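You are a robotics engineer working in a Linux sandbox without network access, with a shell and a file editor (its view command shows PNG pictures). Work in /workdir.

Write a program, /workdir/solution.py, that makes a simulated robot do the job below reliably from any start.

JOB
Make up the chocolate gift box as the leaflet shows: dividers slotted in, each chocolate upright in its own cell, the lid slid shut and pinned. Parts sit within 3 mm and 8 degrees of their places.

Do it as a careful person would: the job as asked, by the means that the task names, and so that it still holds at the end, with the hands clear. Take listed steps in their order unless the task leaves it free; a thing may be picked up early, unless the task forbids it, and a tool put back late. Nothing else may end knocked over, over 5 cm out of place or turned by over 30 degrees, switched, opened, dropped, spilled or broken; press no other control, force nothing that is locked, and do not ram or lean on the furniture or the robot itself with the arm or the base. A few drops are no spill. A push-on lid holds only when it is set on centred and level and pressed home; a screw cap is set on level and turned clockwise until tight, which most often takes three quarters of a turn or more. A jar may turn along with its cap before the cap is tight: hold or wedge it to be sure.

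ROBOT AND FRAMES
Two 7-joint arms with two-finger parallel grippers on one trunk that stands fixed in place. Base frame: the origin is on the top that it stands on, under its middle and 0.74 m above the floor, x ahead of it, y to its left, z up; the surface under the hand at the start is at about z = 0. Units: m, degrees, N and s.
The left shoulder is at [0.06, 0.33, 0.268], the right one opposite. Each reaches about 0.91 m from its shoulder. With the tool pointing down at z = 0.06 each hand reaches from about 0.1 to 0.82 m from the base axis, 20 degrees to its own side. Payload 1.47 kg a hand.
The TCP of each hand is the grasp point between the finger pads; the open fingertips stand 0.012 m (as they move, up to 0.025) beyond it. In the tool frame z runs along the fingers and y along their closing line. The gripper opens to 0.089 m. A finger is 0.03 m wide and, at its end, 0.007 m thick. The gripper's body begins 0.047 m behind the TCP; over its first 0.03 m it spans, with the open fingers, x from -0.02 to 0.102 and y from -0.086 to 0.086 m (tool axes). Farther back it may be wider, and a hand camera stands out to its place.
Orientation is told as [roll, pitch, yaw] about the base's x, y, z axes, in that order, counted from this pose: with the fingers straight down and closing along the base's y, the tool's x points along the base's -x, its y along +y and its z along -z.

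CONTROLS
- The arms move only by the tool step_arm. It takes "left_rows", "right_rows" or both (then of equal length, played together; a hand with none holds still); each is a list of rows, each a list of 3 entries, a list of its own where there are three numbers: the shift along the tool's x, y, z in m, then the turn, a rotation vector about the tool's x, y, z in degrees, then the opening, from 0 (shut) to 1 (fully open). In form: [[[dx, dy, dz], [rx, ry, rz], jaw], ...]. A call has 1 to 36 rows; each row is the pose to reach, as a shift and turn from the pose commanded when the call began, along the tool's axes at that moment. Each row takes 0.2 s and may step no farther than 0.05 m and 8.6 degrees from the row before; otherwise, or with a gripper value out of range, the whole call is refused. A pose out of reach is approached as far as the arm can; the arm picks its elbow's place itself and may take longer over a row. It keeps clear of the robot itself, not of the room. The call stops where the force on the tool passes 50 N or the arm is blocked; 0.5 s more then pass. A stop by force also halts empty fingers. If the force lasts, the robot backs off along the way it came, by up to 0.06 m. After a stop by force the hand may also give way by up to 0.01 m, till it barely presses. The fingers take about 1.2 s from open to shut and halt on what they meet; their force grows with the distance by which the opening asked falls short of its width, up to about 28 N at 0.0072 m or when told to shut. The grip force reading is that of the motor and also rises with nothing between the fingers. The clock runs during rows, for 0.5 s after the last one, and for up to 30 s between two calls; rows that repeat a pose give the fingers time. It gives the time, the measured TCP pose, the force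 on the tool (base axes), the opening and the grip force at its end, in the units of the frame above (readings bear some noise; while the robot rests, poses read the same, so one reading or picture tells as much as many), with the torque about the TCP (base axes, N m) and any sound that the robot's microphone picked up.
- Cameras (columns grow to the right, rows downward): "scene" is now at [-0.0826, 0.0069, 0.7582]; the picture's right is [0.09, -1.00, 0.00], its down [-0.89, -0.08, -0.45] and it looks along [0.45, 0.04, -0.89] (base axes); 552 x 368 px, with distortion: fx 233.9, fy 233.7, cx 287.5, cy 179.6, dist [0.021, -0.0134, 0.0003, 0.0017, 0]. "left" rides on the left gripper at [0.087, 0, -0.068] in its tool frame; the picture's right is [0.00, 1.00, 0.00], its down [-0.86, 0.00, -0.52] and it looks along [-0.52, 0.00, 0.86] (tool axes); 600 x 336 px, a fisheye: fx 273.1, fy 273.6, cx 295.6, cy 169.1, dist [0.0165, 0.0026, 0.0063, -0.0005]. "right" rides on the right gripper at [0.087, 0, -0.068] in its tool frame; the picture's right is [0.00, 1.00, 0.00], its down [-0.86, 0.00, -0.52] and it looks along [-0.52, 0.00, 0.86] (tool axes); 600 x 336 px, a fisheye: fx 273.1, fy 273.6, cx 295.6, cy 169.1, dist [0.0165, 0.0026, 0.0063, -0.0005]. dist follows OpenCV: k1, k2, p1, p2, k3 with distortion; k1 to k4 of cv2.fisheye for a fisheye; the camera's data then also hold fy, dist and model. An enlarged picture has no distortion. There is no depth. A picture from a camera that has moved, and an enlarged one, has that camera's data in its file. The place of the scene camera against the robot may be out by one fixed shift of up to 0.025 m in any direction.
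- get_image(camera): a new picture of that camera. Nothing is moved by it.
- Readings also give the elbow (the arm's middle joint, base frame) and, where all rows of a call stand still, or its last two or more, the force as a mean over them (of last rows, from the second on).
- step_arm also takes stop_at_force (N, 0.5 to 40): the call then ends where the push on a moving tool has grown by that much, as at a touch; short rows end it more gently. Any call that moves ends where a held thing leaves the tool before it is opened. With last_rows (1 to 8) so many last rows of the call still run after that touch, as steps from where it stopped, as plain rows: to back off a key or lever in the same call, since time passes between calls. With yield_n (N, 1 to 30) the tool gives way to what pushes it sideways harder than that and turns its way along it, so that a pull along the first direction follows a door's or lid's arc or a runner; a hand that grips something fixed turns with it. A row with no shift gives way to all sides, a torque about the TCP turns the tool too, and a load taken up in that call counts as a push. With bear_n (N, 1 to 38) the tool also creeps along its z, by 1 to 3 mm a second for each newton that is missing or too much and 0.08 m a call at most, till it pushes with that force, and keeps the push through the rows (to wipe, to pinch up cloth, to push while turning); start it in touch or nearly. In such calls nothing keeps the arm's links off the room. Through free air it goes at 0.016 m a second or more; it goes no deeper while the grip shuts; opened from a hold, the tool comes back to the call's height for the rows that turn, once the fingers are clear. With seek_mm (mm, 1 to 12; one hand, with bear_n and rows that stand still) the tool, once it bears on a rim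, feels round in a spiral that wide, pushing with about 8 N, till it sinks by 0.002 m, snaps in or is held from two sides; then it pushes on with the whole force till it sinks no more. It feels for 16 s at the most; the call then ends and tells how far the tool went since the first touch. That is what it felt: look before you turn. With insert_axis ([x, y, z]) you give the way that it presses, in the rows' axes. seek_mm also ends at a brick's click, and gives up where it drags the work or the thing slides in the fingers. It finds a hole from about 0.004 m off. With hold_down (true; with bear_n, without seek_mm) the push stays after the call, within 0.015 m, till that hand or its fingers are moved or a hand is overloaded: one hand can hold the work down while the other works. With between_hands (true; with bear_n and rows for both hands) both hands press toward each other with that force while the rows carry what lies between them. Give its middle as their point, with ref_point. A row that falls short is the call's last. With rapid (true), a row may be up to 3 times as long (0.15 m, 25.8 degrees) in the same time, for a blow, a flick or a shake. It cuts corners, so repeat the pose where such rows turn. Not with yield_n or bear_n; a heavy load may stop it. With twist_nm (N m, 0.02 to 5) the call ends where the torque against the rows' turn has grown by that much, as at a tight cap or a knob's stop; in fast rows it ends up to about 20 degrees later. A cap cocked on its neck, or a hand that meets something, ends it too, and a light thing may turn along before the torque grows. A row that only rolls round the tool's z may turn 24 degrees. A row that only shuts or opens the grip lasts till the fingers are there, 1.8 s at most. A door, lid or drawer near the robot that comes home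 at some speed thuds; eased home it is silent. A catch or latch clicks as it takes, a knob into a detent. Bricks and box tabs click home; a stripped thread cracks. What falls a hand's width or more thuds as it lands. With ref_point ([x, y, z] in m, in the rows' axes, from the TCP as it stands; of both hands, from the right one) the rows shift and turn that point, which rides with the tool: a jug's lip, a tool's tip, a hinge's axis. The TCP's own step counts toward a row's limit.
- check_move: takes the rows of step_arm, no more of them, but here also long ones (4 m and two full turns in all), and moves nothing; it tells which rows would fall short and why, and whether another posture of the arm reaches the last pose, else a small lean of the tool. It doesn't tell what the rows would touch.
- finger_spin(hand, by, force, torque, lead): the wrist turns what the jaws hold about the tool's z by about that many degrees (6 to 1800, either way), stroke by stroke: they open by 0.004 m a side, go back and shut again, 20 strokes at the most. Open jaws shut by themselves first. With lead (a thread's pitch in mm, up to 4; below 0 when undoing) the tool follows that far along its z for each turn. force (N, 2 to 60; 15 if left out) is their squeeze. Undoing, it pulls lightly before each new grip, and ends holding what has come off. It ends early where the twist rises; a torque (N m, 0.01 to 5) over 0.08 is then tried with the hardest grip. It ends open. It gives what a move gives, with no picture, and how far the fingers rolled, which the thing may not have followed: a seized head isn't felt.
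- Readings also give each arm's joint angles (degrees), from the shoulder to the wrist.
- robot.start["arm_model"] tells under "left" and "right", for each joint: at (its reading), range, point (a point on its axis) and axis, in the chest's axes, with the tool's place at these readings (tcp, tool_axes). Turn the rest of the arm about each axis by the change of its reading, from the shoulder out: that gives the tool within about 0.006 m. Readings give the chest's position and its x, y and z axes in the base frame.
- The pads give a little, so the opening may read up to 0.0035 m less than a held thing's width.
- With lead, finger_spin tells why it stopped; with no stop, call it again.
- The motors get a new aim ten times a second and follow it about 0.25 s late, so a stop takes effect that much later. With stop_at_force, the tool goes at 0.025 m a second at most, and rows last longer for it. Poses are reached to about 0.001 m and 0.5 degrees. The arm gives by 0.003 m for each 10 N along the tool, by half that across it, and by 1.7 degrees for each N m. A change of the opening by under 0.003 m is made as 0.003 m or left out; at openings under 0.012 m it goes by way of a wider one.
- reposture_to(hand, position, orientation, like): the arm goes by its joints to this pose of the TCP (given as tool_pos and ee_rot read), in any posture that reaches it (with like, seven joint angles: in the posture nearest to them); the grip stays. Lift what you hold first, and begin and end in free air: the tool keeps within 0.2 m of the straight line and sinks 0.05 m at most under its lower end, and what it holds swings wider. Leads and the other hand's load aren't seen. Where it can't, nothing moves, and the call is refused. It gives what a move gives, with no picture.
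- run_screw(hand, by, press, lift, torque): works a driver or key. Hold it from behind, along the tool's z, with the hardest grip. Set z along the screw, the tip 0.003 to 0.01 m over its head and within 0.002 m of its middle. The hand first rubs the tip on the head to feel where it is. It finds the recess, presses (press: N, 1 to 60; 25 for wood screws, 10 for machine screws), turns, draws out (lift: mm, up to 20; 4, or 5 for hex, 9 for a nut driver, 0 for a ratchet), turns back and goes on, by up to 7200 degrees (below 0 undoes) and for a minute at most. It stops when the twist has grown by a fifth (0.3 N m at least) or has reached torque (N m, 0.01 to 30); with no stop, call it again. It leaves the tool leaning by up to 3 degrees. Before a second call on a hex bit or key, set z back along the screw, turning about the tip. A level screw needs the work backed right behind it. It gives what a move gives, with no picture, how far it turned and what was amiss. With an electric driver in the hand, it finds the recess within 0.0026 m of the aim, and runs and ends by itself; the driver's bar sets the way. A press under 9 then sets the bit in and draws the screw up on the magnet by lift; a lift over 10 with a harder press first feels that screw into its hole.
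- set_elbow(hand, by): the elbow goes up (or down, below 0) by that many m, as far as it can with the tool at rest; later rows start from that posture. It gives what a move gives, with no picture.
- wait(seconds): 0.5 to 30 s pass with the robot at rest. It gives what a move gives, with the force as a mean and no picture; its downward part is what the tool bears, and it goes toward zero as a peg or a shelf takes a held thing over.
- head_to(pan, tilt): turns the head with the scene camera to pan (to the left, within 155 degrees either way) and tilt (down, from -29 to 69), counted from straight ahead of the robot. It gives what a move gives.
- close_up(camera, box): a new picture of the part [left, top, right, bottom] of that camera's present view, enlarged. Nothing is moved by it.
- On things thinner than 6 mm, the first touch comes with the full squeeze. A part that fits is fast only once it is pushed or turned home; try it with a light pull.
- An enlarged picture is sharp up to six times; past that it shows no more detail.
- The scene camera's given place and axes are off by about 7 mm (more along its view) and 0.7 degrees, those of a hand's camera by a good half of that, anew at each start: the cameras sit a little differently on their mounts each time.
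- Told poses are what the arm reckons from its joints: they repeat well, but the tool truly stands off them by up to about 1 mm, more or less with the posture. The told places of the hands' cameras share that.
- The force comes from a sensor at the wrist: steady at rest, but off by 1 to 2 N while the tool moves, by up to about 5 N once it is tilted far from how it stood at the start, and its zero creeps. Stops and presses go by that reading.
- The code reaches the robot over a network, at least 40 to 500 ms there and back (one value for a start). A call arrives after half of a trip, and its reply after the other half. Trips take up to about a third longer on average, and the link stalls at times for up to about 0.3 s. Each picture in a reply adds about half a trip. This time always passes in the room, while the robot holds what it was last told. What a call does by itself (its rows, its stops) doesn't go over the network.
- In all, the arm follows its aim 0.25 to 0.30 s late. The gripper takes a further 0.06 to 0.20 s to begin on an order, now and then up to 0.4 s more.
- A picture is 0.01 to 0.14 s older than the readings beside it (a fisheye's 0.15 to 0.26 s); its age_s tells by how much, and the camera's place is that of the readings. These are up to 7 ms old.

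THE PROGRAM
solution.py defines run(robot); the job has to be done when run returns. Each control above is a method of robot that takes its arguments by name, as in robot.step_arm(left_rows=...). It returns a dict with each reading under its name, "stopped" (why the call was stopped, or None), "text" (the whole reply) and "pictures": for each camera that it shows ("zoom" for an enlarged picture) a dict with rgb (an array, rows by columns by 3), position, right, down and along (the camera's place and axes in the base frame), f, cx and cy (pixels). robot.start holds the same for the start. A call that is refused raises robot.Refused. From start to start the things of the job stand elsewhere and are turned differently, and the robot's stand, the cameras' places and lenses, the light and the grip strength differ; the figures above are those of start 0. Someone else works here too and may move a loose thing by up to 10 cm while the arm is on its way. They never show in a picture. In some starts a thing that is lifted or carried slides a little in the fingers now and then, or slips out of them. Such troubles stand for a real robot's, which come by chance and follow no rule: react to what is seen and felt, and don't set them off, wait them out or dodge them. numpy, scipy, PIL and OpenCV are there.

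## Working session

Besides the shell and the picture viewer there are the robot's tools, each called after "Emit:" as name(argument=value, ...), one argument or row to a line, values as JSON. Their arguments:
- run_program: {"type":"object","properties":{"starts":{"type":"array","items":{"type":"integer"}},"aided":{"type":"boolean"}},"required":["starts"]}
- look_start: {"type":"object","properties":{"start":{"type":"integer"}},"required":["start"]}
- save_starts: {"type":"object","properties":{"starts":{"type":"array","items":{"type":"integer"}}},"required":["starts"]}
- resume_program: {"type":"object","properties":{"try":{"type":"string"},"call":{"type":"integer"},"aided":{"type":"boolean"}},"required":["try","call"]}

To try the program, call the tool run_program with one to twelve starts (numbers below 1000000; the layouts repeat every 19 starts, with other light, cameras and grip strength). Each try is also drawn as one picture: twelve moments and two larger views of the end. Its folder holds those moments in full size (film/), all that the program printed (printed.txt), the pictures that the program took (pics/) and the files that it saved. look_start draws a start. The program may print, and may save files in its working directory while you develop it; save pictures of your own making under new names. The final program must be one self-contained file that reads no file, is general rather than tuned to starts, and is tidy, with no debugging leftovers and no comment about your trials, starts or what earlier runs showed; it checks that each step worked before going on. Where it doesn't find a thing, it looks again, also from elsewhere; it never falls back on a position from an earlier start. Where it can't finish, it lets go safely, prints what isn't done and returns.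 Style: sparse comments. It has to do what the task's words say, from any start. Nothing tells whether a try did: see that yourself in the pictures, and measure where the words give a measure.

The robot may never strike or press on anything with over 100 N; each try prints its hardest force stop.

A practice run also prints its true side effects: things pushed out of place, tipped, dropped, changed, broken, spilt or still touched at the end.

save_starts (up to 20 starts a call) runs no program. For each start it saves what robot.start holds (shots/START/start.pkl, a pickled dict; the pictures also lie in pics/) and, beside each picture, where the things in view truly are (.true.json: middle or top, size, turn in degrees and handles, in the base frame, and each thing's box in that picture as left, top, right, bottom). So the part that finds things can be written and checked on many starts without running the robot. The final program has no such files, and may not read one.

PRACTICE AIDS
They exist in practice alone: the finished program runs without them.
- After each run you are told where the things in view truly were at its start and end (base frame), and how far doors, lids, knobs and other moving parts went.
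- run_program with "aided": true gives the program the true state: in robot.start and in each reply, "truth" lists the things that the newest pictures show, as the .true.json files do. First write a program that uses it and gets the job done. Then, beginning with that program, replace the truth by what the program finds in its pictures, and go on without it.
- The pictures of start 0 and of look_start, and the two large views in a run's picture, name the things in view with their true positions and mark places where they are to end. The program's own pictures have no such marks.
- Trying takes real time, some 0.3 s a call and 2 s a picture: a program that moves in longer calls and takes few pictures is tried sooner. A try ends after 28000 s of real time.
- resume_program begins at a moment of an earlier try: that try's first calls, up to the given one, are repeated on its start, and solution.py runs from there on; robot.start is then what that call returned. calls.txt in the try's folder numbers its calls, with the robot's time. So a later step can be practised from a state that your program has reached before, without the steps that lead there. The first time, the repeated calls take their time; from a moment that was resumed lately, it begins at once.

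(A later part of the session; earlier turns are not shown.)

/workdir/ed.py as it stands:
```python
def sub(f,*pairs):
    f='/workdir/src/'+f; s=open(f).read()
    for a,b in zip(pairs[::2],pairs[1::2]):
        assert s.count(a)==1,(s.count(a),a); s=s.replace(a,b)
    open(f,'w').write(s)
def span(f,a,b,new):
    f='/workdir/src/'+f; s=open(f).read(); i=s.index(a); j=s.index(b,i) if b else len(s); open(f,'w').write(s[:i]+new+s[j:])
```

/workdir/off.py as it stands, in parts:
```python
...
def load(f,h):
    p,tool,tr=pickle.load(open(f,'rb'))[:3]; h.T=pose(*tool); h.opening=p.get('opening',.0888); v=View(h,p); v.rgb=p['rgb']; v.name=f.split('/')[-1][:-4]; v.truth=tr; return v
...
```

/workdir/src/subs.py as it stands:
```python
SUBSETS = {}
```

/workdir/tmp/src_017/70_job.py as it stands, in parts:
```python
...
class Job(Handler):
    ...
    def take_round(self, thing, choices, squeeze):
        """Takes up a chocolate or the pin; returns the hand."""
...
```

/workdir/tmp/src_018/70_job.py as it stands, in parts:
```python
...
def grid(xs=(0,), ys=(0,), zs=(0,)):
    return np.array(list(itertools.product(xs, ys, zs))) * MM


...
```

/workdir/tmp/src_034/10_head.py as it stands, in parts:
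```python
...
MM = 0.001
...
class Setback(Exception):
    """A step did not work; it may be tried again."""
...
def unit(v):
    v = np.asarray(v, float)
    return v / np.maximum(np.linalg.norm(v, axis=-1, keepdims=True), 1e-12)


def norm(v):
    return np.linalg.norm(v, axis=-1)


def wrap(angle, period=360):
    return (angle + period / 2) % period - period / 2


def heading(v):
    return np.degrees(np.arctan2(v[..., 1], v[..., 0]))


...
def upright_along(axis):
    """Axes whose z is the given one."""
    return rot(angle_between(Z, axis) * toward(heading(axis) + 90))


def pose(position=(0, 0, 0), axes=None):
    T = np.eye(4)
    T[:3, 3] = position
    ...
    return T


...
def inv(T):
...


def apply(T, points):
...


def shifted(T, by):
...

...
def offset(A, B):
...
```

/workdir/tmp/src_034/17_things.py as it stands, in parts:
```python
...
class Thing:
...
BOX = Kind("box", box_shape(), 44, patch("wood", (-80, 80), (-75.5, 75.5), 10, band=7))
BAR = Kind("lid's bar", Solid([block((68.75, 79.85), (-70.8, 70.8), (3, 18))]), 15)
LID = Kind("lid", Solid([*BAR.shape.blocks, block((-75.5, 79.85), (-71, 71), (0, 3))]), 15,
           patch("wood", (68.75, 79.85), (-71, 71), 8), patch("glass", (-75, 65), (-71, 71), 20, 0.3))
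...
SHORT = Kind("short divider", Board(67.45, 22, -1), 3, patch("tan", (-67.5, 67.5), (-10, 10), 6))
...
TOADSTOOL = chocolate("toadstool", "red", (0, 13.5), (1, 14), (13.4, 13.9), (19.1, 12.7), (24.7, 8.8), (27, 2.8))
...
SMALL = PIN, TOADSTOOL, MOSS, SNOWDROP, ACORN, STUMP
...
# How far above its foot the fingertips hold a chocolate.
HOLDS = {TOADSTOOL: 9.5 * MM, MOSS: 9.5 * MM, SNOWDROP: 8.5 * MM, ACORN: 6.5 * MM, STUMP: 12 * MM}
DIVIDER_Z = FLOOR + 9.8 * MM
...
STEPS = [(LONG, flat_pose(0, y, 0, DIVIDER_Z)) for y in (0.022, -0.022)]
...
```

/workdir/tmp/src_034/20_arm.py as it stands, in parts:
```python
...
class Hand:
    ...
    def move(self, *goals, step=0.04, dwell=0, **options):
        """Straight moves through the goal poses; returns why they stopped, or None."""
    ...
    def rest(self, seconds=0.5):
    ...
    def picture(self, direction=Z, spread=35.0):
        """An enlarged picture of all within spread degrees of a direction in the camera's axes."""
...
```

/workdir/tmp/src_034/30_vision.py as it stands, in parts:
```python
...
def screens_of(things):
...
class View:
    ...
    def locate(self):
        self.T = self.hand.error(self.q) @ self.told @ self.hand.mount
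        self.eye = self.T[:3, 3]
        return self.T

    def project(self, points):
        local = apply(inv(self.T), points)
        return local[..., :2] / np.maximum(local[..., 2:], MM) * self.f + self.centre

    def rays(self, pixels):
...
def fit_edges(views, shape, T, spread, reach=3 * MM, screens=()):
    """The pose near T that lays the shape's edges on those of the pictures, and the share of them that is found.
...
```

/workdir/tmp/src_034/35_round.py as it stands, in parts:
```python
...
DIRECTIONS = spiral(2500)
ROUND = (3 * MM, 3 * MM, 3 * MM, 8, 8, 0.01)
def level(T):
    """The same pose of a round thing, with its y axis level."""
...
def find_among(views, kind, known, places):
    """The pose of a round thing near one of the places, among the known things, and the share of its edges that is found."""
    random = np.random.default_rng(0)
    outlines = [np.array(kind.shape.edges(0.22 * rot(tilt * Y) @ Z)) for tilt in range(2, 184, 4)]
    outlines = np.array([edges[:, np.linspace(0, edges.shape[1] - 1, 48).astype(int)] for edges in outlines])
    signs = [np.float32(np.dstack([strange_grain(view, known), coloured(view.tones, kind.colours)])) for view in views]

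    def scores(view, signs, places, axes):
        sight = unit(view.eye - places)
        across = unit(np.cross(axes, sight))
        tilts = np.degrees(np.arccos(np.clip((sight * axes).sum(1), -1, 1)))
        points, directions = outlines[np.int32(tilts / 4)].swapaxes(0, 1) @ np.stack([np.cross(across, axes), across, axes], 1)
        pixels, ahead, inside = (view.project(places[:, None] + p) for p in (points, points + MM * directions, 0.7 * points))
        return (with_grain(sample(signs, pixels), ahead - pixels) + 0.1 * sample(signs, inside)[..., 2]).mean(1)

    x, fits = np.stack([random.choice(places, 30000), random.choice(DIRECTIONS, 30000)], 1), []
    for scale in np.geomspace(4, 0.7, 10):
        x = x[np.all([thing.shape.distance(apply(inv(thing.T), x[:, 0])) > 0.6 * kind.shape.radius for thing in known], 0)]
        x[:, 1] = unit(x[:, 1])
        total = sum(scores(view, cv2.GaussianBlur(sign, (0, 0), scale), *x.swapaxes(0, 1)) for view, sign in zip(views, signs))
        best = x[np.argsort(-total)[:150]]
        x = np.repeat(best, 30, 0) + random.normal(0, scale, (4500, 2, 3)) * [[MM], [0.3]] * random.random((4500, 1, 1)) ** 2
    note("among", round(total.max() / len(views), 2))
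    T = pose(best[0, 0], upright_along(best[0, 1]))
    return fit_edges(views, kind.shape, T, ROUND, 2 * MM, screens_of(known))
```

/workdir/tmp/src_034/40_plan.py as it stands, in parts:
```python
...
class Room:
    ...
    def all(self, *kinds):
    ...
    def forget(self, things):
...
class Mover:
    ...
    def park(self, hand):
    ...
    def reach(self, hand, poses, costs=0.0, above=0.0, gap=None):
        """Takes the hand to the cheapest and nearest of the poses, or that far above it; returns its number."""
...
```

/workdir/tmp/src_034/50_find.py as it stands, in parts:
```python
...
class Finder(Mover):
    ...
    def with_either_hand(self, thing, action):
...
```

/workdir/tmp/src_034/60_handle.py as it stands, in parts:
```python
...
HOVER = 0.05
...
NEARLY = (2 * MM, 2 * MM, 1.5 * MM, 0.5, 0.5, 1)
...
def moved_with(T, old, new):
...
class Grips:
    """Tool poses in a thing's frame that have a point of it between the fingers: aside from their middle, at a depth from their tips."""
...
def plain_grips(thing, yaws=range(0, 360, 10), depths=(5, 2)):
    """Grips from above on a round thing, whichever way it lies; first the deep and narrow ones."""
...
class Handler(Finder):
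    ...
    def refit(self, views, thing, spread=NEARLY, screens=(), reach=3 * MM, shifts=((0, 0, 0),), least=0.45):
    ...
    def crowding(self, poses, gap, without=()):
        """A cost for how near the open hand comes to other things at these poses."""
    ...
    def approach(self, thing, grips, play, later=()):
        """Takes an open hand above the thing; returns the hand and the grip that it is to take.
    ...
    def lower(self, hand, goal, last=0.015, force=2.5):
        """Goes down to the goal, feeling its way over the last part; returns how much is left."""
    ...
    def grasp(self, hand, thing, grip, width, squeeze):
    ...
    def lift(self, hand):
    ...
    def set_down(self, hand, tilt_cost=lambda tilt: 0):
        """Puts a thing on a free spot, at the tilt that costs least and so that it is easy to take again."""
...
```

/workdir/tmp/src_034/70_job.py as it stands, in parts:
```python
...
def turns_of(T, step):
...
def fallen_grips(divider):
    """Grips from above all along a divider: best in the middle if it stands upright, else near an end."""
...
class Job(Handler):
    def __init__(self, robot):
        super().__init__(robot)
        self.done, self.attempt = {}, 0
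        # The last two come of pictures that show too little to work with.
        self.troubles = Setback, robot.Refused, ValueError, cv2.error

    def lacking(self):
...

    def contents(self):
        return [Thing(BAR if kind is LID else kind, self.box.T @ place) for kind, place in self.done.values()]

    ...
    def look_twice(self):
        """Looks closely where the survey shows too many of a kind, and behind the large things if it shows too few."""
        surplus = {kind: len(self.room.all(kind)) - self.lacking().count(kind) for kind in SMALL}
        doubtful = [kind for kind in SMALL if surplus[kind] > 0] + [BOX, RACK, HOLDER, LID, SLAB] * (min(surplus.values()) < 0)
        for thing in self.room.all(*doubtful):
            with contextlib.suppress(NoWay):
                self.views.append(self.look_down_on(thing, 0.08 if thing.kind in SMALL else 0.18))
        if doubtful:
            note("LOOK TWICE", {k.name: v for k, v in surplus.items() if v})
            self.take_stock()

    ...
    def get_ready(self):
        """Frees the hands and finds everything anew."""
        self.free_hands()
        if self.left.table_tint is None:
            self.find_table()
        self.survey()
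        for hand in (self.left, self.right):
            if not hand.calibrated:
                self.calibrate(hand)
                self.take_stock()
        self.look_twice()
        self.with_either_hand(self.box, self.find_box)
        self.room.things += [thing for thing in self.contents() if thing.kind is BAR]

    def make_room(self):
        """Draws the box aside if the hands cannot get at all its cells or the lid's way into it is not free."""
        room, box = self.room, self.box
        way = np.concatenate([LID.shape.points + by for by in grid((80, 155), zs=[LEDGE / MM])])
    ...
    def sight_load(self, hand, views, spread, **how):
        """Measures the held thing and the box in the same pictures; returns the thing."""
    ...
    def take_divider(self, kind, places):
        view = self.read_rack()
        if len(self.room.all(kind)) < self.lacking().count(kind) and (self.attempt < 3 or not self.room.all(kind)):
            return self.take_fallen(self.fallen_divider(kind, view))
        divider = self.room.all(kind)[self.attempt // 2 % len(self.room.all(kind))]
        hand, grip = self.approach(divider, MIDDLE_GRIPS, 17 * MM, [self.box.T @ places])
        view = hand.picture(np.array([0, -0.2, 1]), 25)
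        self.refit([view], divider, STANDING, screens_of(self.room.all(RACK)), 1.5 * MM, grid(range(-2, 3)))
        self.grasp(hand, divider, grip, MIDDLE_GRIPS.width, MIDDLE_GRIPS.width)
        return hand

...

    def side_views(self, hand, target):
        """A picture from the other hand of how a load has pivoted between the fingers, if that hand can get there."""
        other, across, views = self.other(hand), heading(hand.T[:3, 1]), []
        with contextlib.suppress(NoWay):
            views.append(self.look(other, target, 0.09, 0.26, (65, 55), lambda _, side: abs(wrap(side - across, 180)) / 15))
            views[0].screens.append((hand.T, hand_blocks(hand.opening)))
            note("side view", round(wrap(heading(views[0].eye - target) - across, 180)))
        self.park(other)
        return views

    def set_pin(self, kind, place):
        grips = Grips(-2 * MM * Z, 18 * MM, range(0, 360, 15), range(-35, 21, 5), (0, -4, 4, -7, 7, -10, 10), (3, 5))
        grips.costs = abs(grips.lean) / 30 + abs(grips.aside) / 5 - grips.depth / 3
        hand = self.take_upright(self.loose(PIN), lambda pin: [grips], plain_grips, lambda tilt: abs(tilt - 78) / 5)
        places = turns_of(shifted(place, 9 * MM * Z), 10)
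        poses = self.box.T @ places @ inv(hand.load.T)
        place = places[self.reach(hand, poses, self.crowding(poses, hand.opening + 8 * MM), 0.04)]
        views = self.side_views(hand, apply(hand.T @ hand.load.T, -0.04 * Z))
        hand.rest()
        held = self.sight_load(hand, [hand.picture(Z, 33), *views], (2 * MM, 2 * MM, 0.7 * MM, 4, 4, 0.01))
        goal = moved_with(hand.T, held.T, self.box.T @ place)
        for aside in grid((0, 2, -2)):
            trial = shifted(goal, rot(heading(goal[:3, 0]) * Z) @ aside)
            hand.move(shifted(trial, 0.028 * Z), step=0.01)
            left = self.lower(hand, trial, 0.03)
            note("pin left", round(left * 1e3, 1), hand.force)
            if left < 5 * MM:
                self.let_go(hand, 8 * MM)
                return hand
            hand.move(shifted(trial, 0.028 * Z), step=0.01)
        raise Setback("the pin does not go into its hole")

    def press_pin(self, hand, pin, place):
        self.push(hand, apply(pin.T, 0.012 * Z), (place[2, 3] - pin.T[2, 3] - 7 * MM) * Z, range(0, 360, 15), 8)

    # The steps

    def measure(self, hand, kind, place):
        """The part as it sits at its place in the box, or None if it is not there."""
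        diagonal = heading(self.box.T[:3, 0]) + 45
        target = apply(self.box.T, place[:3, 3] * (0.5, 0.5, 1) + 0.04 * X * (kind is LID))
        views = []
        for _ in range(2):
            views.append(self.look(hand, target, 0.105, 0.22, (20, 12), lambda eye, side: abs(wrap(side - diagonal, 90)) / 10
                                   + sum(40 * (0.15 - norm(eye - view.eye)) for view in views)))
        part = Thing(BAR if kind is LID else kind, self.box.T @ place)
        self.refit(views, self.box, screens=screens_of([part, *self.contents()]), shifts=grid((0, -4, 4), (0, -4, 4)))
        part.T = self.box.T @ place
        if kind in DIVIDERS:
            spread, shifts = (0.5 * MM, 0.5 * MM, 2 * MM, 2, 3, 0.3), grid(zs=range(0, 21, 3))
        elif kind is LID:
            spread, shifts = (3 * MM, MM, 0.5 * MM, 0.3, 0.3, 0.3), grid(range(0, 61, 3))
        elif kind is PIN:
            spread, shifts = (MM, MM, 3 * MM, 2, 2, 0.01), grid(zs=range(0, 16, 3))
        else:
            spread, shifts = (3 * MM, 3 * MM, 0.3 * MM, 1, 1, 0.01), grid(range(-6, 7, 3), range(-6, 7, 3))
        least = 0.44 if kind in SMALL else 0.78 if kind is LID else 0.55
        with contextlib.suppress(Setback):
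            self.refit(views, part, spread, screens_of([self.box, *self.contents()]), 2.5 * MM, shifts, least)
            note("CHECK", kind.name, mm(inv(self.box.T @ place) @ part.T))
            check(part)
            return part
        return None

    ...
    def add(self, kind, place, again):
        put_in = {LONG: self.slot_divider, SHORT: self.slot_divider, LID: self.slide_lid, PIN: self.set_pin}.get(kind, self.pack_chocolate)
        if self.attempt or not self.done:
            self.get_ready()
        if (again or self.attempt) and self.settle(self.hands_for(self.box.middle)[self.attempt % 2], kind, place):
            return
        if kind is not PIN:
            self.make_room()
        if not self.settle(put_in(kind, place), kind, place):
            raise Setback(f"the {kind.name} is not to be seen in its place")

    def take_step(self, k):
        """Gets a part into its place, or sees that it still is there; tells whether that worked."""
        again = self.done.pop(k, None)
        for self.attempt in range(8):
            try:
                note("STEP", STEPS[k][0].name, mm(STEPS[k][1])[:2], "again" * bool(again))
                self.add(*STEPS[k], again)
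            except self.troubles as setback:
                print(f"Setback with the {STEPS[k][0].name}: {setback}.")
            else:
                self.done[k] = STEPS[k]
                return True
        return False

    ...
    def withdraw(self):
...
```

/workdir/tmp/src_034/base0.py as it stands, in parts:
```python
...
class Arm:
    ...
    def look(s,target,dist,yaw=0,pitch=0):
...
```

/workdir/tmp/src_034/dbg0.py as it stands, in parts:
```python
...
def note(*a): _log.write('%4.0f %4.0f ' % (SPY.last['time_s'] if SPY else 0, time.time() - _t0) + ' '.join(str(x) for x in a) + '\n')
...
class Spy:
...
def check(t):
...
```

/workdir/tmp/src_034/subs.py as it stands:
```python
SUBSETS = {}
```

```bash
cd /workdir && cat > tmp/e.py <<'EOF'
import sys; sys.path.insert(0,'/workdir')
from ed import *
sub('17_things.py','HOLDS = {TOADSTOOL: 9.5 * MM','HOLDS = {TOADSTOOL: 7 * MM')
sub('30_vision.py','''        self.eye = self.T[:3, 3]
        return self.T
''','''        return self.T

    @property
    def eye(self):
        return self.T[:3, 3]
''')
span('70_job.py','    def side_views(self','    def set_pin(self','''    def pin_views(self, hand):
        """Pictures of the held pin; the other hand, if it can get there, sees best how it has pivoted between the fingers."""
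        other, across, views = self.other(hand), heading(hand.T[:3, 1]), []
        with contextlib.suppress(NoWay):
            views.append(self.look(other, apply(hand.T @ hand.load.T, -0.04 * Z), 0.09, 0.26, (65, 55),
                                   lambda _, side: abs(wrap(side - across, 180)) / 15))
        self.park(other)
        hand.rest()
        own = hand.picture(Z, 33)
        for view in views:
            view.screens += own.screens
            view.T = moved_with(view.T, *(fit_edges([each], BOX.shape, self.box.T, NEARLY)[0] for each in (view, own)))
        return [own, *views]

''')
sub('70_job.py','''        views = self.side_views(hand, apply(hand.T @ hand.load.T, -0.04 * Z))
        hand.rest()
        held = self.sight_load(hand, [hand.picture(Z, 33), *views], ''','''        held = self.sight_load(hand, self.pin_views(hand), ''')
sub('35_round.py','''among the known things, and the share of its edges that is found."""
    random = np.random.default_rng(0)
    outlines''','''among the known things, or None."""
    random = np.random.default_rng(0)
    outlines''','x, fits = np.stack([random.choice(places, 30000), random.choice(DIRECTIONS, 30000)], 1), []','x = np.stack([random.choice(places, 30000), random.choice(DIRECTIONS, 30000)], 1)',
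'''    T = pose(best[0, 0], upright_along(best[0, 1]))
    return fit_edges(views, kind.shape, T, ROUND, 2 * MM, screens_of(known))
''','''    if total.max() < 0.43 * len(views):
        return None
    return fit_edges(views, kind.shape, pose(best[0, 0], upright_along(best[0, 1])), ROUND, 2 * MM, screens_of(known))[0]
''')
span('70_job.py','    # The steps','        part = Thing(BAR if kind is LID else kind, self.box.T @ place)\n        self.refit(views, self.box','''    # Things that have fallen into the box

    def box_views(self, hand, target, count):
        diagonal, views = heading(self.box.T[:3, 0]) + 45, []
        for _ in range(count):
            views.append(self.look(hand, target, 0.105, 0.22, (20, 12), lambda eye, side: abs(wrap(side - diagonal, 90)) / 10
                                   + max((40 * (0.15 - norm(eye - view.eye)) for view in views), default=0)))
        return views

    def stray_in_box(self, hand, kind):
        """A thing of this kind that lies in or on the box where it does not belong, or None."""
        views = self.box_views(hand, self.box.middle, 4)
        self.refit(views, self.box, screens=screens_of(self.contents()), shifts=grid((0, -4, 4), (0, -4, 4)))
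        places = grid(range(-78, 79, 2), range(-74, 75, 2), range(12, 56, 2) if LID in self.lacking() else range(46, 62, 2))
        T = find_among(views, kind, [self.box, *self.contents()], apply(self.box.T, places))
        if T is None:
            return None
        stray = Thing(kind, level(T))
        note("STRAY", kind.name, apply(inv(self.box.T), stray.middle) * 1e3, round(stray.tilt))
        check(stray)
        at_home = any(other is kind and norm(offset(self.box.T @ place, T)[:3]) < 0.014 for other, place in STEPS)
        return None if at_home and stray.tilt < 12 else stray

    def stroke(self, thing, way):
        """Draws a thing along with the shut fingers pressed on its top."""
        top = np.r_[thing.middle[:2], apply(thing.T, thing.shape.points)[:, 2].max()]
        poses = np.concatenate([Grips(top, 0, heading(self.box.T[:3, 0]) + np.array([0, 180])).poses @ pose(by)
                                for by in grid(range(-10, 11, 2), range(-4, 5, 2))])
        costs = self.crowding(poses, 0, [thing]) + norm(poses[:, :2, 3] - (top - way / 4)[:2]) / MM
        hand, k = self.with_either_hand(thing, lambda hand: (hand, self.reach(hand, poses, costs, HOVER, 0)))
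        left = self.lower(hand, shifted(poses[k], -4 * MM * Z), force=1.5)
        hand.move(shifted(hand.aim, way), step=0.002, bear_n=2)
        note("STROKE", way * 1e3, round(left * 1e3, 1), hand.force, (hand.T[2, 3] - poses[k][2, 3]) * 1e3)
        hand.aim = hand.T
        self.lift(hand)

    def work_loose(self, stray, packed):
        """Makes room for the fingers: takes out the short divider beside a stray thing, or draws the thing into the gap."""
        middle = apply(inv(self.box.T), stray.middle) * (1, 1, 0)
        filled = [place[:2, 3] for kind, place in self.done.values() if kind in HOLDS]
        gap = min(grid((-23.5, 23.5), (-44, 0, 44)),
                  key=lambda gap: norm((gap - middle) * (1, 3, 0)) + 0.03 * any(norm(gap[:2] - cell) < 0.03 for cell in filled))
        for k, divider in packed.items():
            if divider.kind is SHORT and STEPS[k][1][0, 3] * gap[0] > 0:
                grips = fallen_grips(divider)
                hand, grip = self.approach(divider, grips, 5 * MM)
                del self.done[k]
                self.grasp(hand, divider, grip, grips.width, grips.width)
                self.set_down(hand)
                return
        self.stroke(stray, self.box.T[:3, :3] @ (gap - middle))

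    def clear_box(self, kind):
        """If a thing of this kind has fallen into the box, puts it back on the table."""
        for _ in range(6):
            stray = self.with_either_hand(self.box, lambda hand: self.stray_in_box(hand, kind))
            if stray is None:
                return
            packed = {k: Thing(part, self.box.T @ place) for k, (part, place) in self.done.items()}
            self.room.things += [stray, *packed.values()]
            try:
                if hand := self.take_round(stray, plain_grips(stray, heading(self.box.T[:3, 0]) + np.arange(0, 360, 10))):
                    self.set_down(hand)
                    return
                self.work_loose(stray, packed)
            finally:
                self.room.forget([stray, *packed.values()])
        raise Setback(f"the {kind.name} cannot be got out of the box")

    # The steps

    def measure(self, hand, kind, place):
        """The part as it sits at its place in the box, or None if it is not there."""
        views = self.box_views(hand, apply(self.box.T, place[:3, 3] * (0.5, 0.5, 1) + 0.04 * X * (kind is LID)), 2)
''')
sub('70_job.py','''        if self.attempt or not self.done:
            self.get_ready()
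        if (again''','''        if (again''','''                self.add(*STEPS[k], again)
''','''                if self.attempt or not self.done:
                    self.get_ready()
                if not all(self.take_step(undone) for undone in range(k) if undone not in self.done):
                    break
                self.add(*STEPS[k], again)
''','''        self.room.things += [thing for thing in self.contents() if thing.kind is BAR]
''','''        self.room.things += [thing for thing in self.contents() if thing.kind is BAR]
        for kind in SMALL:
            if self.done and self.surplus(kind) < 0:
                self.clear_box(kind)
''','''        surplus = {kind: len(self.room.all(kind)) - self.lacking().count(kind) for kind in SMALL}
''','''        surplus = {kind: self.surplus(kind) for kind in SMALL}
''','''    def contents(self):''','''    def surplus(self, kind):
        return len(self.room.all(kind)) - self.lacking().count(kind)

    def contents(self):''','if len(self.room.all(kind)) < self.lacking().count(kind) and (','if self.surplus(kind) < 0 and (')
EOF
python3 tmp/e.py; sed -n '/def add/,/def work/p' src/70_job.py
```

```text
    def add(self, kind, place, again):
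        put_in = {LONG: self.slot_divider, SHORT: self.slot_divider, LID: self.slide_lid, PIN: self.set_pin}.get(kind, self.pack_chocolate)
        if (again or self.attempt) and self.settle(self.hands_for(self.box.middle)[self.attempt % 2], kind, place):
            return
        if kind is not PIN:
            self.make_room()
        if not self.settle(put_in(kind, place), kind, place):
            raise Setback(f"the {kind.name} is not to be seen in its place")

    def take_step(self, k):
        """Gets a part into its place, or sees that it still is there; tells whether that worked."""
        again = self.done.pop(k, None)
        for self.attempt in range(8):
            try:
                note("STEP", STEPS[k][0].name, mm(STEPS[k][1])[:2], "again" * bool(again))
                if self.attempt or not self.done:
                    self.get_ready()
                if not all(self.take_step(undone) for undone in range(k) if undone not in self.done):
                    break
                self.add(*STEPS[k], again)
            except self.troubles as setback:
                print(f"Setback with the {STEPS[k][0].name}: {setback}.")
            else:
                self.done[k] = STEPS[k]
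                return True
        return False

    def work(self):
```

```bash
cd /workdir && cat > tmp/e.py <<'EOF'
import sys; sys.path.insert(0,'/workdir')
from ed import *
sub('70_job.py','self.done, self.attempt = {}, 0','self.done, self.attempt, self.ready = {}, 0, False',
'''                if self.attempt or not self.done:
''','''                if not self.ready:
''','''{setback}.")
''','''{setback}.")
                self.ready = False
''','''if thing.kind is BAR]
        for kind''','''if thing.kind is BAR]
        self.ready = True
        for kind''','''                del self.done[k]
''','''                del self.done[k]
                self.ready = False
''')
EOF
python3 tmp/e.py; cat > src/e15.py <<'EOF'
import os, traceback, sys
def print(*a): note('SETBACK', *[str(x).split(': ', 1)[-1] for x in a], traceback.format_exc() if not isinstance(sys.exc_info()[1], (Setback, SPY.Refused)) else '')
def run(robot):
    seed = int(robot.start['left_tool_pos'][0] * 1e4); rng = np.random.default_rng(seed)
    job = Job(Spy(robot)); dropped = set(); current = [0]
    pin_test = round(robot.start['left_tool_pos'][0], 4) in SUBSETS
    if pin_test: STEPS[:] = STEPS[13:]; Job.look_twice = lambda s: None
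    drops = [1, 1, 1] if pin_test else sorted(rng.choice(range(4, 9), 2, replace=False))
    take = Job.take_upright
    def f(s, *a):
        hand = take(s, *a)
        if current[0] not in drops: return hand
        drops.remove(current[0])
        at = pose((rng.uniform(-.062, .062), rng.uniform(-.058, .058), 0.1 if pin_test else 0.075))
        s.reach(hand, s.box.T @ turns_of(at, 20) @ inv(hand.load.T))
        hand.load = None; hand.gap += 0.012
        hand.move(shifted(hand.aim, 0.03 * unit((s.box.middle - hand.T[:3, 3]) * (1, 1, 0))), step=0.012); hand.rest(1.5)
        raise Setback('DROPPED')
    Job.take_upright = f
    try:
        for current[0] in range(max(drops) + 1):
            if not job.take_step(current[0]): break
        job.withdraw()
    except Exception: note('CRASH', traceback.format_exc())
    note('end', current, sorted(job.done))
EOF
python3 subs.py 0:13 7:13 >/dev/null; ./build.sh src/dbg0.py src/subs.py src/e15.py
```

```text
2330 solution.py
```

Emit:
run_program(
  starts=[0,7,19,27,25,31,36,34],
  aided=true,
)

```text
start 0: the program ran to its end; ended at 745 s after 370 calls; force stops 0; side effects: none; picture: runs/035_start0/film.png
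truly, at the start (base frame, m): wooden chocolate box middle [0.369, 0.066, 0.023], turned -88.0 degrees; long divider middle [0.277, -0.309, 0.019], turned -112.0 degrees; long divider middle [0.315, -0.325, 0.019], turned -112.0 degrees; short divider middle [0.354, -0.341, 0.019], turned -112.0 degrees; short divider middle [0.393, -0.357, 0.019], turned -112.0 degrees; moss chocolate middle [0.476, 0.228, 0.013], turned -78.0 degrees; toadstool chocolate middle [0.429, 0.286, 0.026], turned -76.0 degrees; stump chocolate middle [0.292, 0.454, 0.012], turned 117.0 degrees; snowdrop chocolate middle [0.225, 0.079, 0.014], turned -142.0 degrees; acorn chocolate middle [0.408, 0.434, 0.015], turned 129.0 degrees; moss chocolate middle [0.368, 0.498, 0.013], turned -100.0 degrees; toadstool chocolate middle [0.257, 0.186, 0.014], turned -157.0 degrees; stump chocolate middle [0.185, 0.134, 0.012], turned -9.0 degrees; snowdrop chocolate middle [0.212, -0.068, 0.014], turned 24.0 degrees; sliding lid middle [0.338, -0.13, 0.009], turned -96.0 degrees; toadstool lock pin middle [0.114, 0.201, 0.006], turned 9.0 degrees
truly, at the end (base frame, m): wooden chocolate box middle [0.369, 0.067, 0.023], turned -88.0 degrees; long divider middle [0.277, -0.309, 0.019], turned -112.0 degrees; long divider middle [0.315, -0.325, 0.019], turned -112.0 degrees; short divider middle [0.354, -0.341, 0.019], turned -112.0 degrees; short divider middle [0.393, -0.357, 0.019], turned -112.0 degrees; moss chocolate middle [0.476, 0.228, 0.013], turned -78.0 degrees; toadstool chocolate middle [0.429, 0.286, 0.026], turned -76.0 degrees; stump chocolate middle [0.292, 0.454, 0.012], turned 117.0 degrees; snowdrop chocolate middle [0.225, 0.079, 0.014], turned -142.0 degrees; acorn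 chocolate middle [0.408, 0.434, 0.015], turned 129.0 degrees; moss chocolate middle [0.368, 0.498, 0.013], turned -100.0 degrees; toadstool chocolate middle [0.257, 0.186, 0.014], turned -157.0 degrees; stump chocolate middle [0.185, 0.134, 0.012], turned -9.0 degrees; snowdrop chocolate middle [0.212, -0.068, 0.014], turned 24.0 degrees; sliding lid middle [0.369, 0.066, 0.046], turned -88.0 degrees; toadstool lock pin middle [0.372, -0.006, 0.051], turned -9.0 degrees

start 7: the program ran to its end; ended at 839 s after 434 calls; force stops 0; side effects: none; picture: runs/035_start7/film.png
truly, at the start (base frame, m): wooden chocolate box middle [0.368, -0.041, 0.023], turned -91.0 degrees; long divider middle [0.313, -0.453, 0.019], turned -79.0 degrees; long divider middle [0.354, -0.445, 0.019], turned -79.0 degrees; short divider middle [0.395, -0.437, 0.019], turned -79.0 degrees; short divider middle [0.437, -0.429, 0.019], turned -79.0 degrees; moss chocolate middle [0.24, 0.119, 0.013], turned 167.0 degrees; toadstool chocolate middle [0.463, 0.243, 0.014], turned -46.0 degrees; stump chocolate middle [0.199, 0.276, 0.012], turned 124.0 degrees; snowdrop chocolate middle [0.425, 0.292, 0.014], turned -7.0 degrees; acorn chocolate middle [0.218, 0.025, 0.015], turned 149.0 degrees; moss chocolate middle [0.445, 0.346, 0.013], turned -162.0 degrees; toadstool chocolate middle [0.384, 0.397, 0.014], turned 41.0 degrees; stump chocolate middle [0.253, 0.361, 0.012], turned -110.0 degrees; snowdrop chocolate middle [0.47, 0.075, 0.014], turned 155.0 degrees; sliding lid middle [0.394, -0.241, 0.009], turned -68.0 degrees; toadstool lock pin middle [0.357, 0.3, 0.006], turned 76.0 degrees
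truly, at the end (base frame, m): wooden chocolate box middle [0.368, -0.04, 0.023], turned -91.0 degrees; long divider middle [0.313, -0.453, 0.019], turned -79.0 degrees; long divider middle [0.354, -0.445, 0.019], turned -79.0 degrees; short divider middle [0.395, -0.437, 0.019], turned -79.0 degrees; short divider middle [0.437, -0.429, 0.019], turned -79.0 degrees; moss chocolate middle [0.24, 0.119, 0.013], turned 167.0 degrees; toadstool chocolate middle [0.463, 0.243, 0.014], turned -46.0 degrees; stump chocolate middle [0.199, 0.276, 0.012], turned 124.0 degrees; snowdrop chocolate middle [0.425, 0.292, 0.014], turned -7.0 degrees; acorn chocolate middle [0.218, 0.025, 0.015], turned 149.0 degrees; moss chocolate middle [0.445, 0.346, 0.013], turned -162.0 degrees; toadstool chocolate middle [0.384, 0.397, 0.014], turned 41.0 degrees; stump chocolate middle [0.253, 0.361, 0.012], turned -110.0 degrees; snowdrop chocolate middle [0.47, 0.075, 0.014], turned 155.0 degrees; sliding lid middle [0.368, -0.042, 0.046], turned -91.0 degrees; toadstool lock pin middle [0.366, -0.114, 0.051], turned -50.0 degrees

start 19: the program ran to its end; ended at 3353 s after 1381 calls; force stops 0; side effects: none; picture: runs/035_start19/film.png
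truly, at the start (base frame, m): wooden chocolate box middle [0.369, 0.066, 0.023], turned -88.0 degrees; long divider middle [0.277, -0.309, 0.019], turned -112.0 degrees; long divider middle [0.315, -0.325, 0.019], turned -112.0 degrees; short divider middle [0.354, -0.341, 0.019], turned -112.0 degrees; short divider middle [0.393, -0.357, 0.019], turned -112.0 degrees; moss chocolate middle [0.476, 0.228, 0.013], turned -78.0 degrees; toadstool chocolate middle [0.429, 0.286, 0.026], turned -76.0 degrees; stump chocolate middle [0.292, 0.454, 0.012], turned 117.0 degrees; snowdrop chocolate middle [0.225, 0.079, 0.014], turned -142.0 degrees; acorn chocolate middle [0.408, 0.434, 0.015], turned 129.0 degrees; moss chocolate middle [0.368, 0.498, 0.013], turned -100.0 degrees; toadstool chocolate middle [0.257, 0.186, 0.014], turned -157.0 degrees; stump chocolate middle [0.185, 0.134, 0.012], turned -9.0 degrees; snowdrop chocolate middle [0.212, -0.068, 0.014], turned 24.0 degrees; sliding lid middle [0.338, -0.13, 0.009], turned -96.0 degrees; toadstool lock pin middle [0.114, 0.201, 0.006], turned 9.0 degrees
truly, at the end (base frame, m): wooden chocolate box middle [0.371, 0.066, 0.023], turned -88.0 degrees; long divider middle [0.393, 0.067, 0.015], turned -88.0 degrees; long divider middle [0.349, 0.065, 0.015], turned -88.0 degrees; short divider middle [0.371, 0.042, 0.015], turned 2.0 degrees; short divider middle [0.369, 0.089, 0.015], turned 2.0 degrees; moss chocolate middle [0.476, 0.228, 0.013], turned -78.0 degrees; toadstool chocolate middle [0.412, 0.114, 0.019], turned 165.0 degrees; stump chocolate middle [0.415, 0.067, 0.017], turned -1.0 degrees; snowdrop chocolate middle [0.416, 0.021, 0.019], turned 62.0 degrees; acorn chocolate middle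 [0.408, 0.434, 0.015], turned 129.0 degrees; moss chocolate middle [0.368, 0.498, 0.013], turned -100.0 degrees; toadstool chocolate middle [0.52, 0.319, 0.013], turned 105.0 degrees; stump chocolate middle [0.211, 0.016, 0.012], turned 120.0 degrees; snowdrop chocolate middle [0.212, -0.068, 0.014], turned 24.0 degrees; sliding lid middle [0.338, -0.13, 0.009], turned -96.0 degrees; toadstool lock pin middle [0.114, 0.201, 0.006], turned 9.0 degrees

start 27: the program ran to its end; ended at 949 s after 489 calls; force stops 0; side effects: none; picture: runs/035_start27/film.png
truly, at the start (base frame, m): wooden chocolate box middle [0.373, -0.045, 0.023], turned -90.0 degrees; long divider middle [0.186, -0.418, 0.019], turned -76.0 degrees; long divider middle [0.226, -0.408, 0.019], turned -76.0 degrees; short divider middle [0.267, -0.398, 0.019], turned -76.0 degrees; short divider middle [0.308, -0.387, 0.019], turned -76.0 degrees; moss chocolate middle [0.309, 0.131, 0.025], turned -132.0 degrees; toadstool chocolate middle [0.476, 0.168, 0.014], turned 121.0 degrees; stump chocolate middle [0.357, 0.402, 0.012], turned -97.0 degrees; snowdrop chocolate middle [0.474, 0.083, 0.014], turned -68.0 degrees; acorn chocolate middle [0.205, -0.063, 0.015], turned -93.0 degrees; moss chocolate middle [0.322, 0.219, 0.025], turned 179.0 degrees; toadstool chocolate middle [0.279, 0.35, 0.014], turned -63.0 degrees; stump chocolate middle [0.468, 0.296, 0.012], turned -15.0 degrees; snowdrop chocolate middle [0.238, 0.25, 0.014], turned -20.0 degrees; sliding lid middle [0.335, -0.225, 0.009], turned -90.0 degrees; toadstool lock pin middle [0.4, 0.374, 0.03], turned -16.0 degrees
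truly, at the end (base frame, m): wooden chocolate box middle [0.373, -0.046, 0.023], turned -90.0 degrees; long divider middle [0.395, -0.046, 0.015], turned -90.0 degrees; long divider middle [0.351, -0.046, 0.015], turned -90.0 degrees; short divider middle [0.374, -0.069, 0.015], turned 0.0 degrees; short divider middle [0.374, -0.022, 0.015], turned 0.0 degrees; moss chocolate middle [0.309, 0.13, 0.025], turned -132.0 degrees; toadstool chocolate middle [0.417, 0.001, 0.019], turned -19.0 degrees; stump chocolate middle [0.357, 0.402, 0.012], turned -97.0 degrees; snowdrop chocolate middle [0.42, -0.385, 0.011], turned -45.0 degrees; acorn chocolate middle [0.205, -0.063, 0.015], turned -93.0 degrees; moss chocolate middle [0.321, 0.218, 0.025], turned 179.0 degrees; toadstool chocolate middle [0.279, 0.35, 0.014], turned -63.0 degrees; stump chocolate middle [0.418, -0.045, 0.017], turned -134.0 degrees; snowdrop chocolate middle [0.418, -0.092, 0.019], turned 136.0 degrees; sliding lid middle [0.335, -0.225, 0.009], turned -90.0 degrees; toadstool lock pin middle [0.4, 0.374, 0.03], turned -16.0 degrees

start 25: the program ran to its end; ended at 1344 s after 680 calls; force stops 0; side effects: none; picture: runs/035_start25/film.png
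truly, at the start (base frame, m): wooden chocolate box middle [0.365, -0.025, 0.023], turned -94.0 degrees; long divider middle [0.188, -0.44, 0.019], turned -62.0 degrees; long divider middle [0.225, -0.42, 0.019], turned -62.0 degrees; short divider middle [0.262, -0.4, 0.019], turned -62.0 degrees; short divider middle [0.299, -0.38, 0.019], turned -62.0 degrees; moss chocolate middle [0.404, 0.331, 0.013], turned 59.0 degrees; toadstool chocolate middle [0.245, 0.22, 0.014], turned 90.0 degrees; stump chocolate middle [0.235, 0.029, 0.012], turned 116.0 degrees; snowdrop chocolate middle [0.361, 0.235, 0.026], turned -6.0 degrees; acorn chocolate middle [0.308, 0.242, 0.027], turned 119.0 degrees; moss chocolate middle [0.245, 0.102, 0.013], turned 1.0 degrees; toadstool chocolate middle [0.461, 0.1, 0.014], turned -174.0 degrees; stump chocolate middle [0.38, 0.409, 0.012], turned 33.0 degrees; snowdrop chocolate middle [0.473, 0.266, 0.014], turned 150.0 degrees; sliding lid middle [0.243, -0.205, 0.009], turned -89.0 degrees; toadstool lock pin middle [0.302, 0.387, 0.006], turned 107.0 degrees
truly, at the end (base frame, m): wooden chocolate box middle [0.366, -0.026, 0.023], turned -94.0 degrees; long divider middle [0.388, -0.027, 0.015], turned -94.0 degrees; long divider middle [0.343, -0.024, 0.015], turned -94.0 degrees; short divider middle [0.364, -0.049, 0.015], turned -4.0 degrees; short divider middle [0.367, -0.002, 0.015], turned -4.0 degrees; moss chocolate middle [0.363, -0.073, 0.018], turned -17.0 degrees; toadstool chocolate middle [0.413, 0.018, 0.019], turned 130.0 degrees; stump chocolate middle [0.235, 0.029, 0.012], turned 116.0 degrees; snowdrop chocolate middle [0.369, 0.021, 0.019], turned -7.0 degrees; acorn chocolate middle [0.308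, 0.242, 0.027], turned 119.0 degrees; moss chocolate middle [0.401, -0.213, 0.014], turned 172.0 degrees; toadstool chocolate middle [0.461, 0.1, 0.014], turned -174.0 degrees; stump chocolate middle [0.41, -0.028, 0.017], turned -86.0 degrees; snowdrop chocolate middle [0.406, -0.075, 0.019], turned -70.0 degrees; sliding lid middle [0.243, -0.205, 0.009], turned -89.0 degrees; toadstool lock pin middle [0.302, 0.387, 0.006], turned 107.0 degrees

start 31: the program ran to its end; ended at 1456 s after 722 calls; force stops 0; side effects: none; picture: runs/035_start31/film.png
truly, at the start (base frame, m): wooden chocolate box middle [0.354, -0.027, 0.023], turned -88.0 degrees; long divider middle [0.186, -0.402, 0.019], turned -82.0 degrees; long divider middle [0.227, -0.396, 0.019], turned -82.0 degrees; short divider middle [0.269, -0.391, 0.019], turned -82.0 degrees; short divider middle [0.311, -0.385, 0.019], turned -82.0 degrees; moss chocolate middle [0.282, 0.355, 0.013], turned -87.0 degrees; toadstool chocolate middle [0.296, 0.187, 0.026], turned -1.0 degrees; stump chocolate middle [0.384, 0.103, 0.024], turned -118.0 degrees; snowdrop chocolate middle [0.478, -0.111, 0.014], turned -161.0 degrees; acorn chocolate middle [0.476, 0.266, 0.015], turned 175.0 degrees; moss chocolate middle [0.238, 0.001, 0.013], turned -61.0 degrees; toadstool chocolate middle [0.359, 0.268, 0.026], turned -96.0 degrees; stump chocolate middle [0.237, 0.198, 0.012], turned 105.0 degrees; snowdrop chocolate middle [0.458, 0.178, 0.014], turned 91.0 degrees; sliding lid middle [0.346, -0.209, 0.009], turned -93.0 degrees; toadstool lock pin middle [0.435, 0.343, 0.006], turned -38.0 degrees
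truly, at the end (base frame, m): wooden chocolate box middle [0.356, -0.027, 0.023], turned -88.0 degrees; long divider middle [0.378, -0.026, 0.015], turned -88.0 degrees; long divider middle [0.334, -0.028, 0.015], turned -88.0 degrees; short divider middle [0.357, -0.051, 0.015], turned 2.0 degrees; short divider middle [0.355, -0.004, 0.015], turned 2.0 degrees; moss chocolate middle [0.197, -0.097, 0.014], turned -168.0 degrees; toadstool chocolate middle [0.398, 0.021, 0.019], turned 74.0 degrees; stump chocolate middle [0.4, -0.026, 0.017], turned -80.0 degrees; snowdrop chocolate middle [0.352, 0.019, 0.019], turned 141.0 degrees; acorn chocolate middle [0.476, 0.266, 0.015], turned 175.0 degrees; moss chocolate middle [0.358, -0.075, 0.018], turned -128.0 degrees; toadstool chocolate middle [0.359, 0.268, 0.026], turned -96.0 degrees; stump chocolate middle [0.237, 0.198, 0.012], turned 105.0 degrees; snowdrop chocolate middle [0.402, -0.074, 0.019], turned -153.0 degrees; sliding lid middle [0.346, -0.209, 0.009], turned -93.0 degrees; toadstool lock pin middle [0.435, 0.343, 0.006], turned -38.0 degrees

start 36: the program ran to its end; ended at 864 s after 407 calls; force stops 0; side effects: none; picture: runs/035_start36/film.png
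truly, at the start (base frame, m): wooden chocolate box middle [0.322, -0.025, 0.023], turned -68.0 degrees; long divider middle [0.285, -0.449, 0.019], turned -58.0 degrees; long divider middle [0.32, -0.427, 0.019], turned -58.0 degrees; short divider middle [0.356, -0.404, 0.019], turned -58.0 degrees; short divider middle [0.392, -0.382, 0.019], turned -58.0 degrees; moss chocolate middle [0.248, 0.165, 0.015], turned 15.0 degrees; toadstool chocolate middle [0.465, 0.207, 0.013], turned 87.0 degrees; stump chocolate middle [0.24, 0.114, 0.012], turned -4.0 degrees; snowdrop chocolate middle [0.473, 0.098, 0.014], turned 17.0 degrees; acorn chocolate middle [0.258, 0.344, 0.015], turned -77.0 degrees; moss chocolate middle [0.369, 0.185, 0.025], turned -127.0 degrees; toadstool chocolate middle [0.291, 0.409, 0.014], turned -125.0 degrees; stump chocolate middle [0.415, 0.34, 0.012], turned -70.0 degrees; snowdrop chocolate middle [0.483, 0.273, 0.014], turned 50.0 degrees; sliding lid middle [0.348, -0.223, 0.009], turned -90.0 degrees; toadstool lock pin middle [0.474, 0.044, 0.006], turned -37.0 degrees
truly, at the end (base frame, m): wooden chocolate box middle [0.322, -0.025, 0.023], turned -68.0 degrees; long divider middle [0.343, -0.016, 0.015], turned -68.0 degrees; long divider middle [0.302, -0.033, 0.015], turned -68.0 degrees; short divider middle [0.331, -0.046, 0.015], turned 22.0 degrees; short divider middle [0.401, 0.459, 0.01], turned -60.0 degrees; moss chocolate middle [0.248, 0.165, 0.015], turned 15.0 degrees; toadstool chocolate middle [0.465, 0.207, 0.013], turned 87.0 degrees; stump chocolate middle [0.24, 0.114, 0.012], turned -4.0 degrees; snowdrop chocolate middle [0.325, -0.015, 0.019], turned 31.0 degrees; acorn chocolate middle [0.258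, 0.344, 0.015], turned -77.0 degrees; moss chocolate middle [0.369, 0.185, 0.025], turned -127.0 degrees; toadstool chocolate middle [0.345, 0.035, 0.019], turned -79.0 degrees; stump chocolate middle [0.415, 0.34, 0.012], turned -70.0 degrees; snowdrop chocolate middle [0.483, 0.273, 0.014], turned 50.0 degrees; sliding lid middle [0.348, -0.223, 0.009], turned -90.0 degrees; toadstool lock pin middle [0.474, 0.044, 0.006], turned -37.0 degrees

start 34: the program ran to its end; ended at 1419 s after 639 calls; force stops 0; side effects: none; picture: runs/035_start34/film.png
truly, at the start (base frame, m): wooden chocolate box middle [0.344, -0.032, 0.023], turned -83.0 degrees; long divider middle [0.259, -0.417, 0.019], turned -93.0 degrees; long divider middle [0.3, -0.419, 0.019], turned -93.0 degrees; short divider middle [0.342, -0.421, 0.019], turned -93.0 degrees; short divider middle [0.384, -0.423, 0.019], turned -93.0 degrees; moss chocolate middle [0.36, 0.244, 0.025], turned -72.0 degrees; toadstool chocolate middle [0.398, 0.4, 0.014], turned 151.0 degrees; stump chocolate middle [0.2, 0.1, 0.012], turned 8.0 degrees; snowdrop chocolate middle [0.344, 0.409, 0.014], turned 40.0 degrees; acorn chocolate middle [0.225, -0.082, 0.015], turned 92.0 degrees; moss chocolate middle [0.203, 0.284, 0.013], turned 157.0 degrees; toadstool chocolate middle [0.473, 0.055, 0.014], turned 9.0 degrees; stump chocolate middle [0.416, 0.149, 0.017], turned 138.0 degrees; snowdrop chocolate middle [0.19, 0.028, 0.014], turned -157.0 degrees; sliding lid middle [0.392, -0.223, 0.009], turned -94.0 degrees; toadstool lock pin middle [0.554, 0.317, 0.006], turned -4.0 degrees
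truly, at the end (base frame, m): wooden chocolate box middle [0.345, -0.034, 0.023], turned -83.0 degrees; long divider middle [0.367, -0.031, 0.015], turned -83.0 degrees; long divider middle [0.323, -0.036, 0.015], turned -83.0 degrees; short divider middle [0.347, -0.058, 0.015], turned 7.0 degrees; short divider middle [0.342, -0.01, 0.015], turned 7.0 degrees; moss chocolate middle [0.36, 0.244, 0.025], turned -72.0 degrees; toadstool chocolate middle [0.398, 0.4, 0.014], turned 151.0 degrees; stump chocolate middle [0.389, -0.029, 0.017], turned 0.0 degrees; snowdrop chocolate middle [0.344, 0.409, 0.014], turned 40.0 degrees; acorn chocolate middle [0.225, -0.082, 0.015], turned 92.0 degrees; moss chocolate middle [0.203, 0.284, 0.013], turned 157.0 degrees; toadstool chocolate middle [0.383, 0.018, 0.019], turned 9.0 degrees; stump chocolate middle [0.338, -0.024, 0.018], turned -171.0 degrees; snowdrop chocolate middle [0.394, -0.074, 0.019], turned 61.0 degrees; sliding lid middle [0.392, -0.223, 0.009], turned -94.0 degrees; toadstool lock pin middle [0.554, 0.317, 0.006], turned -4.0 degrees
```

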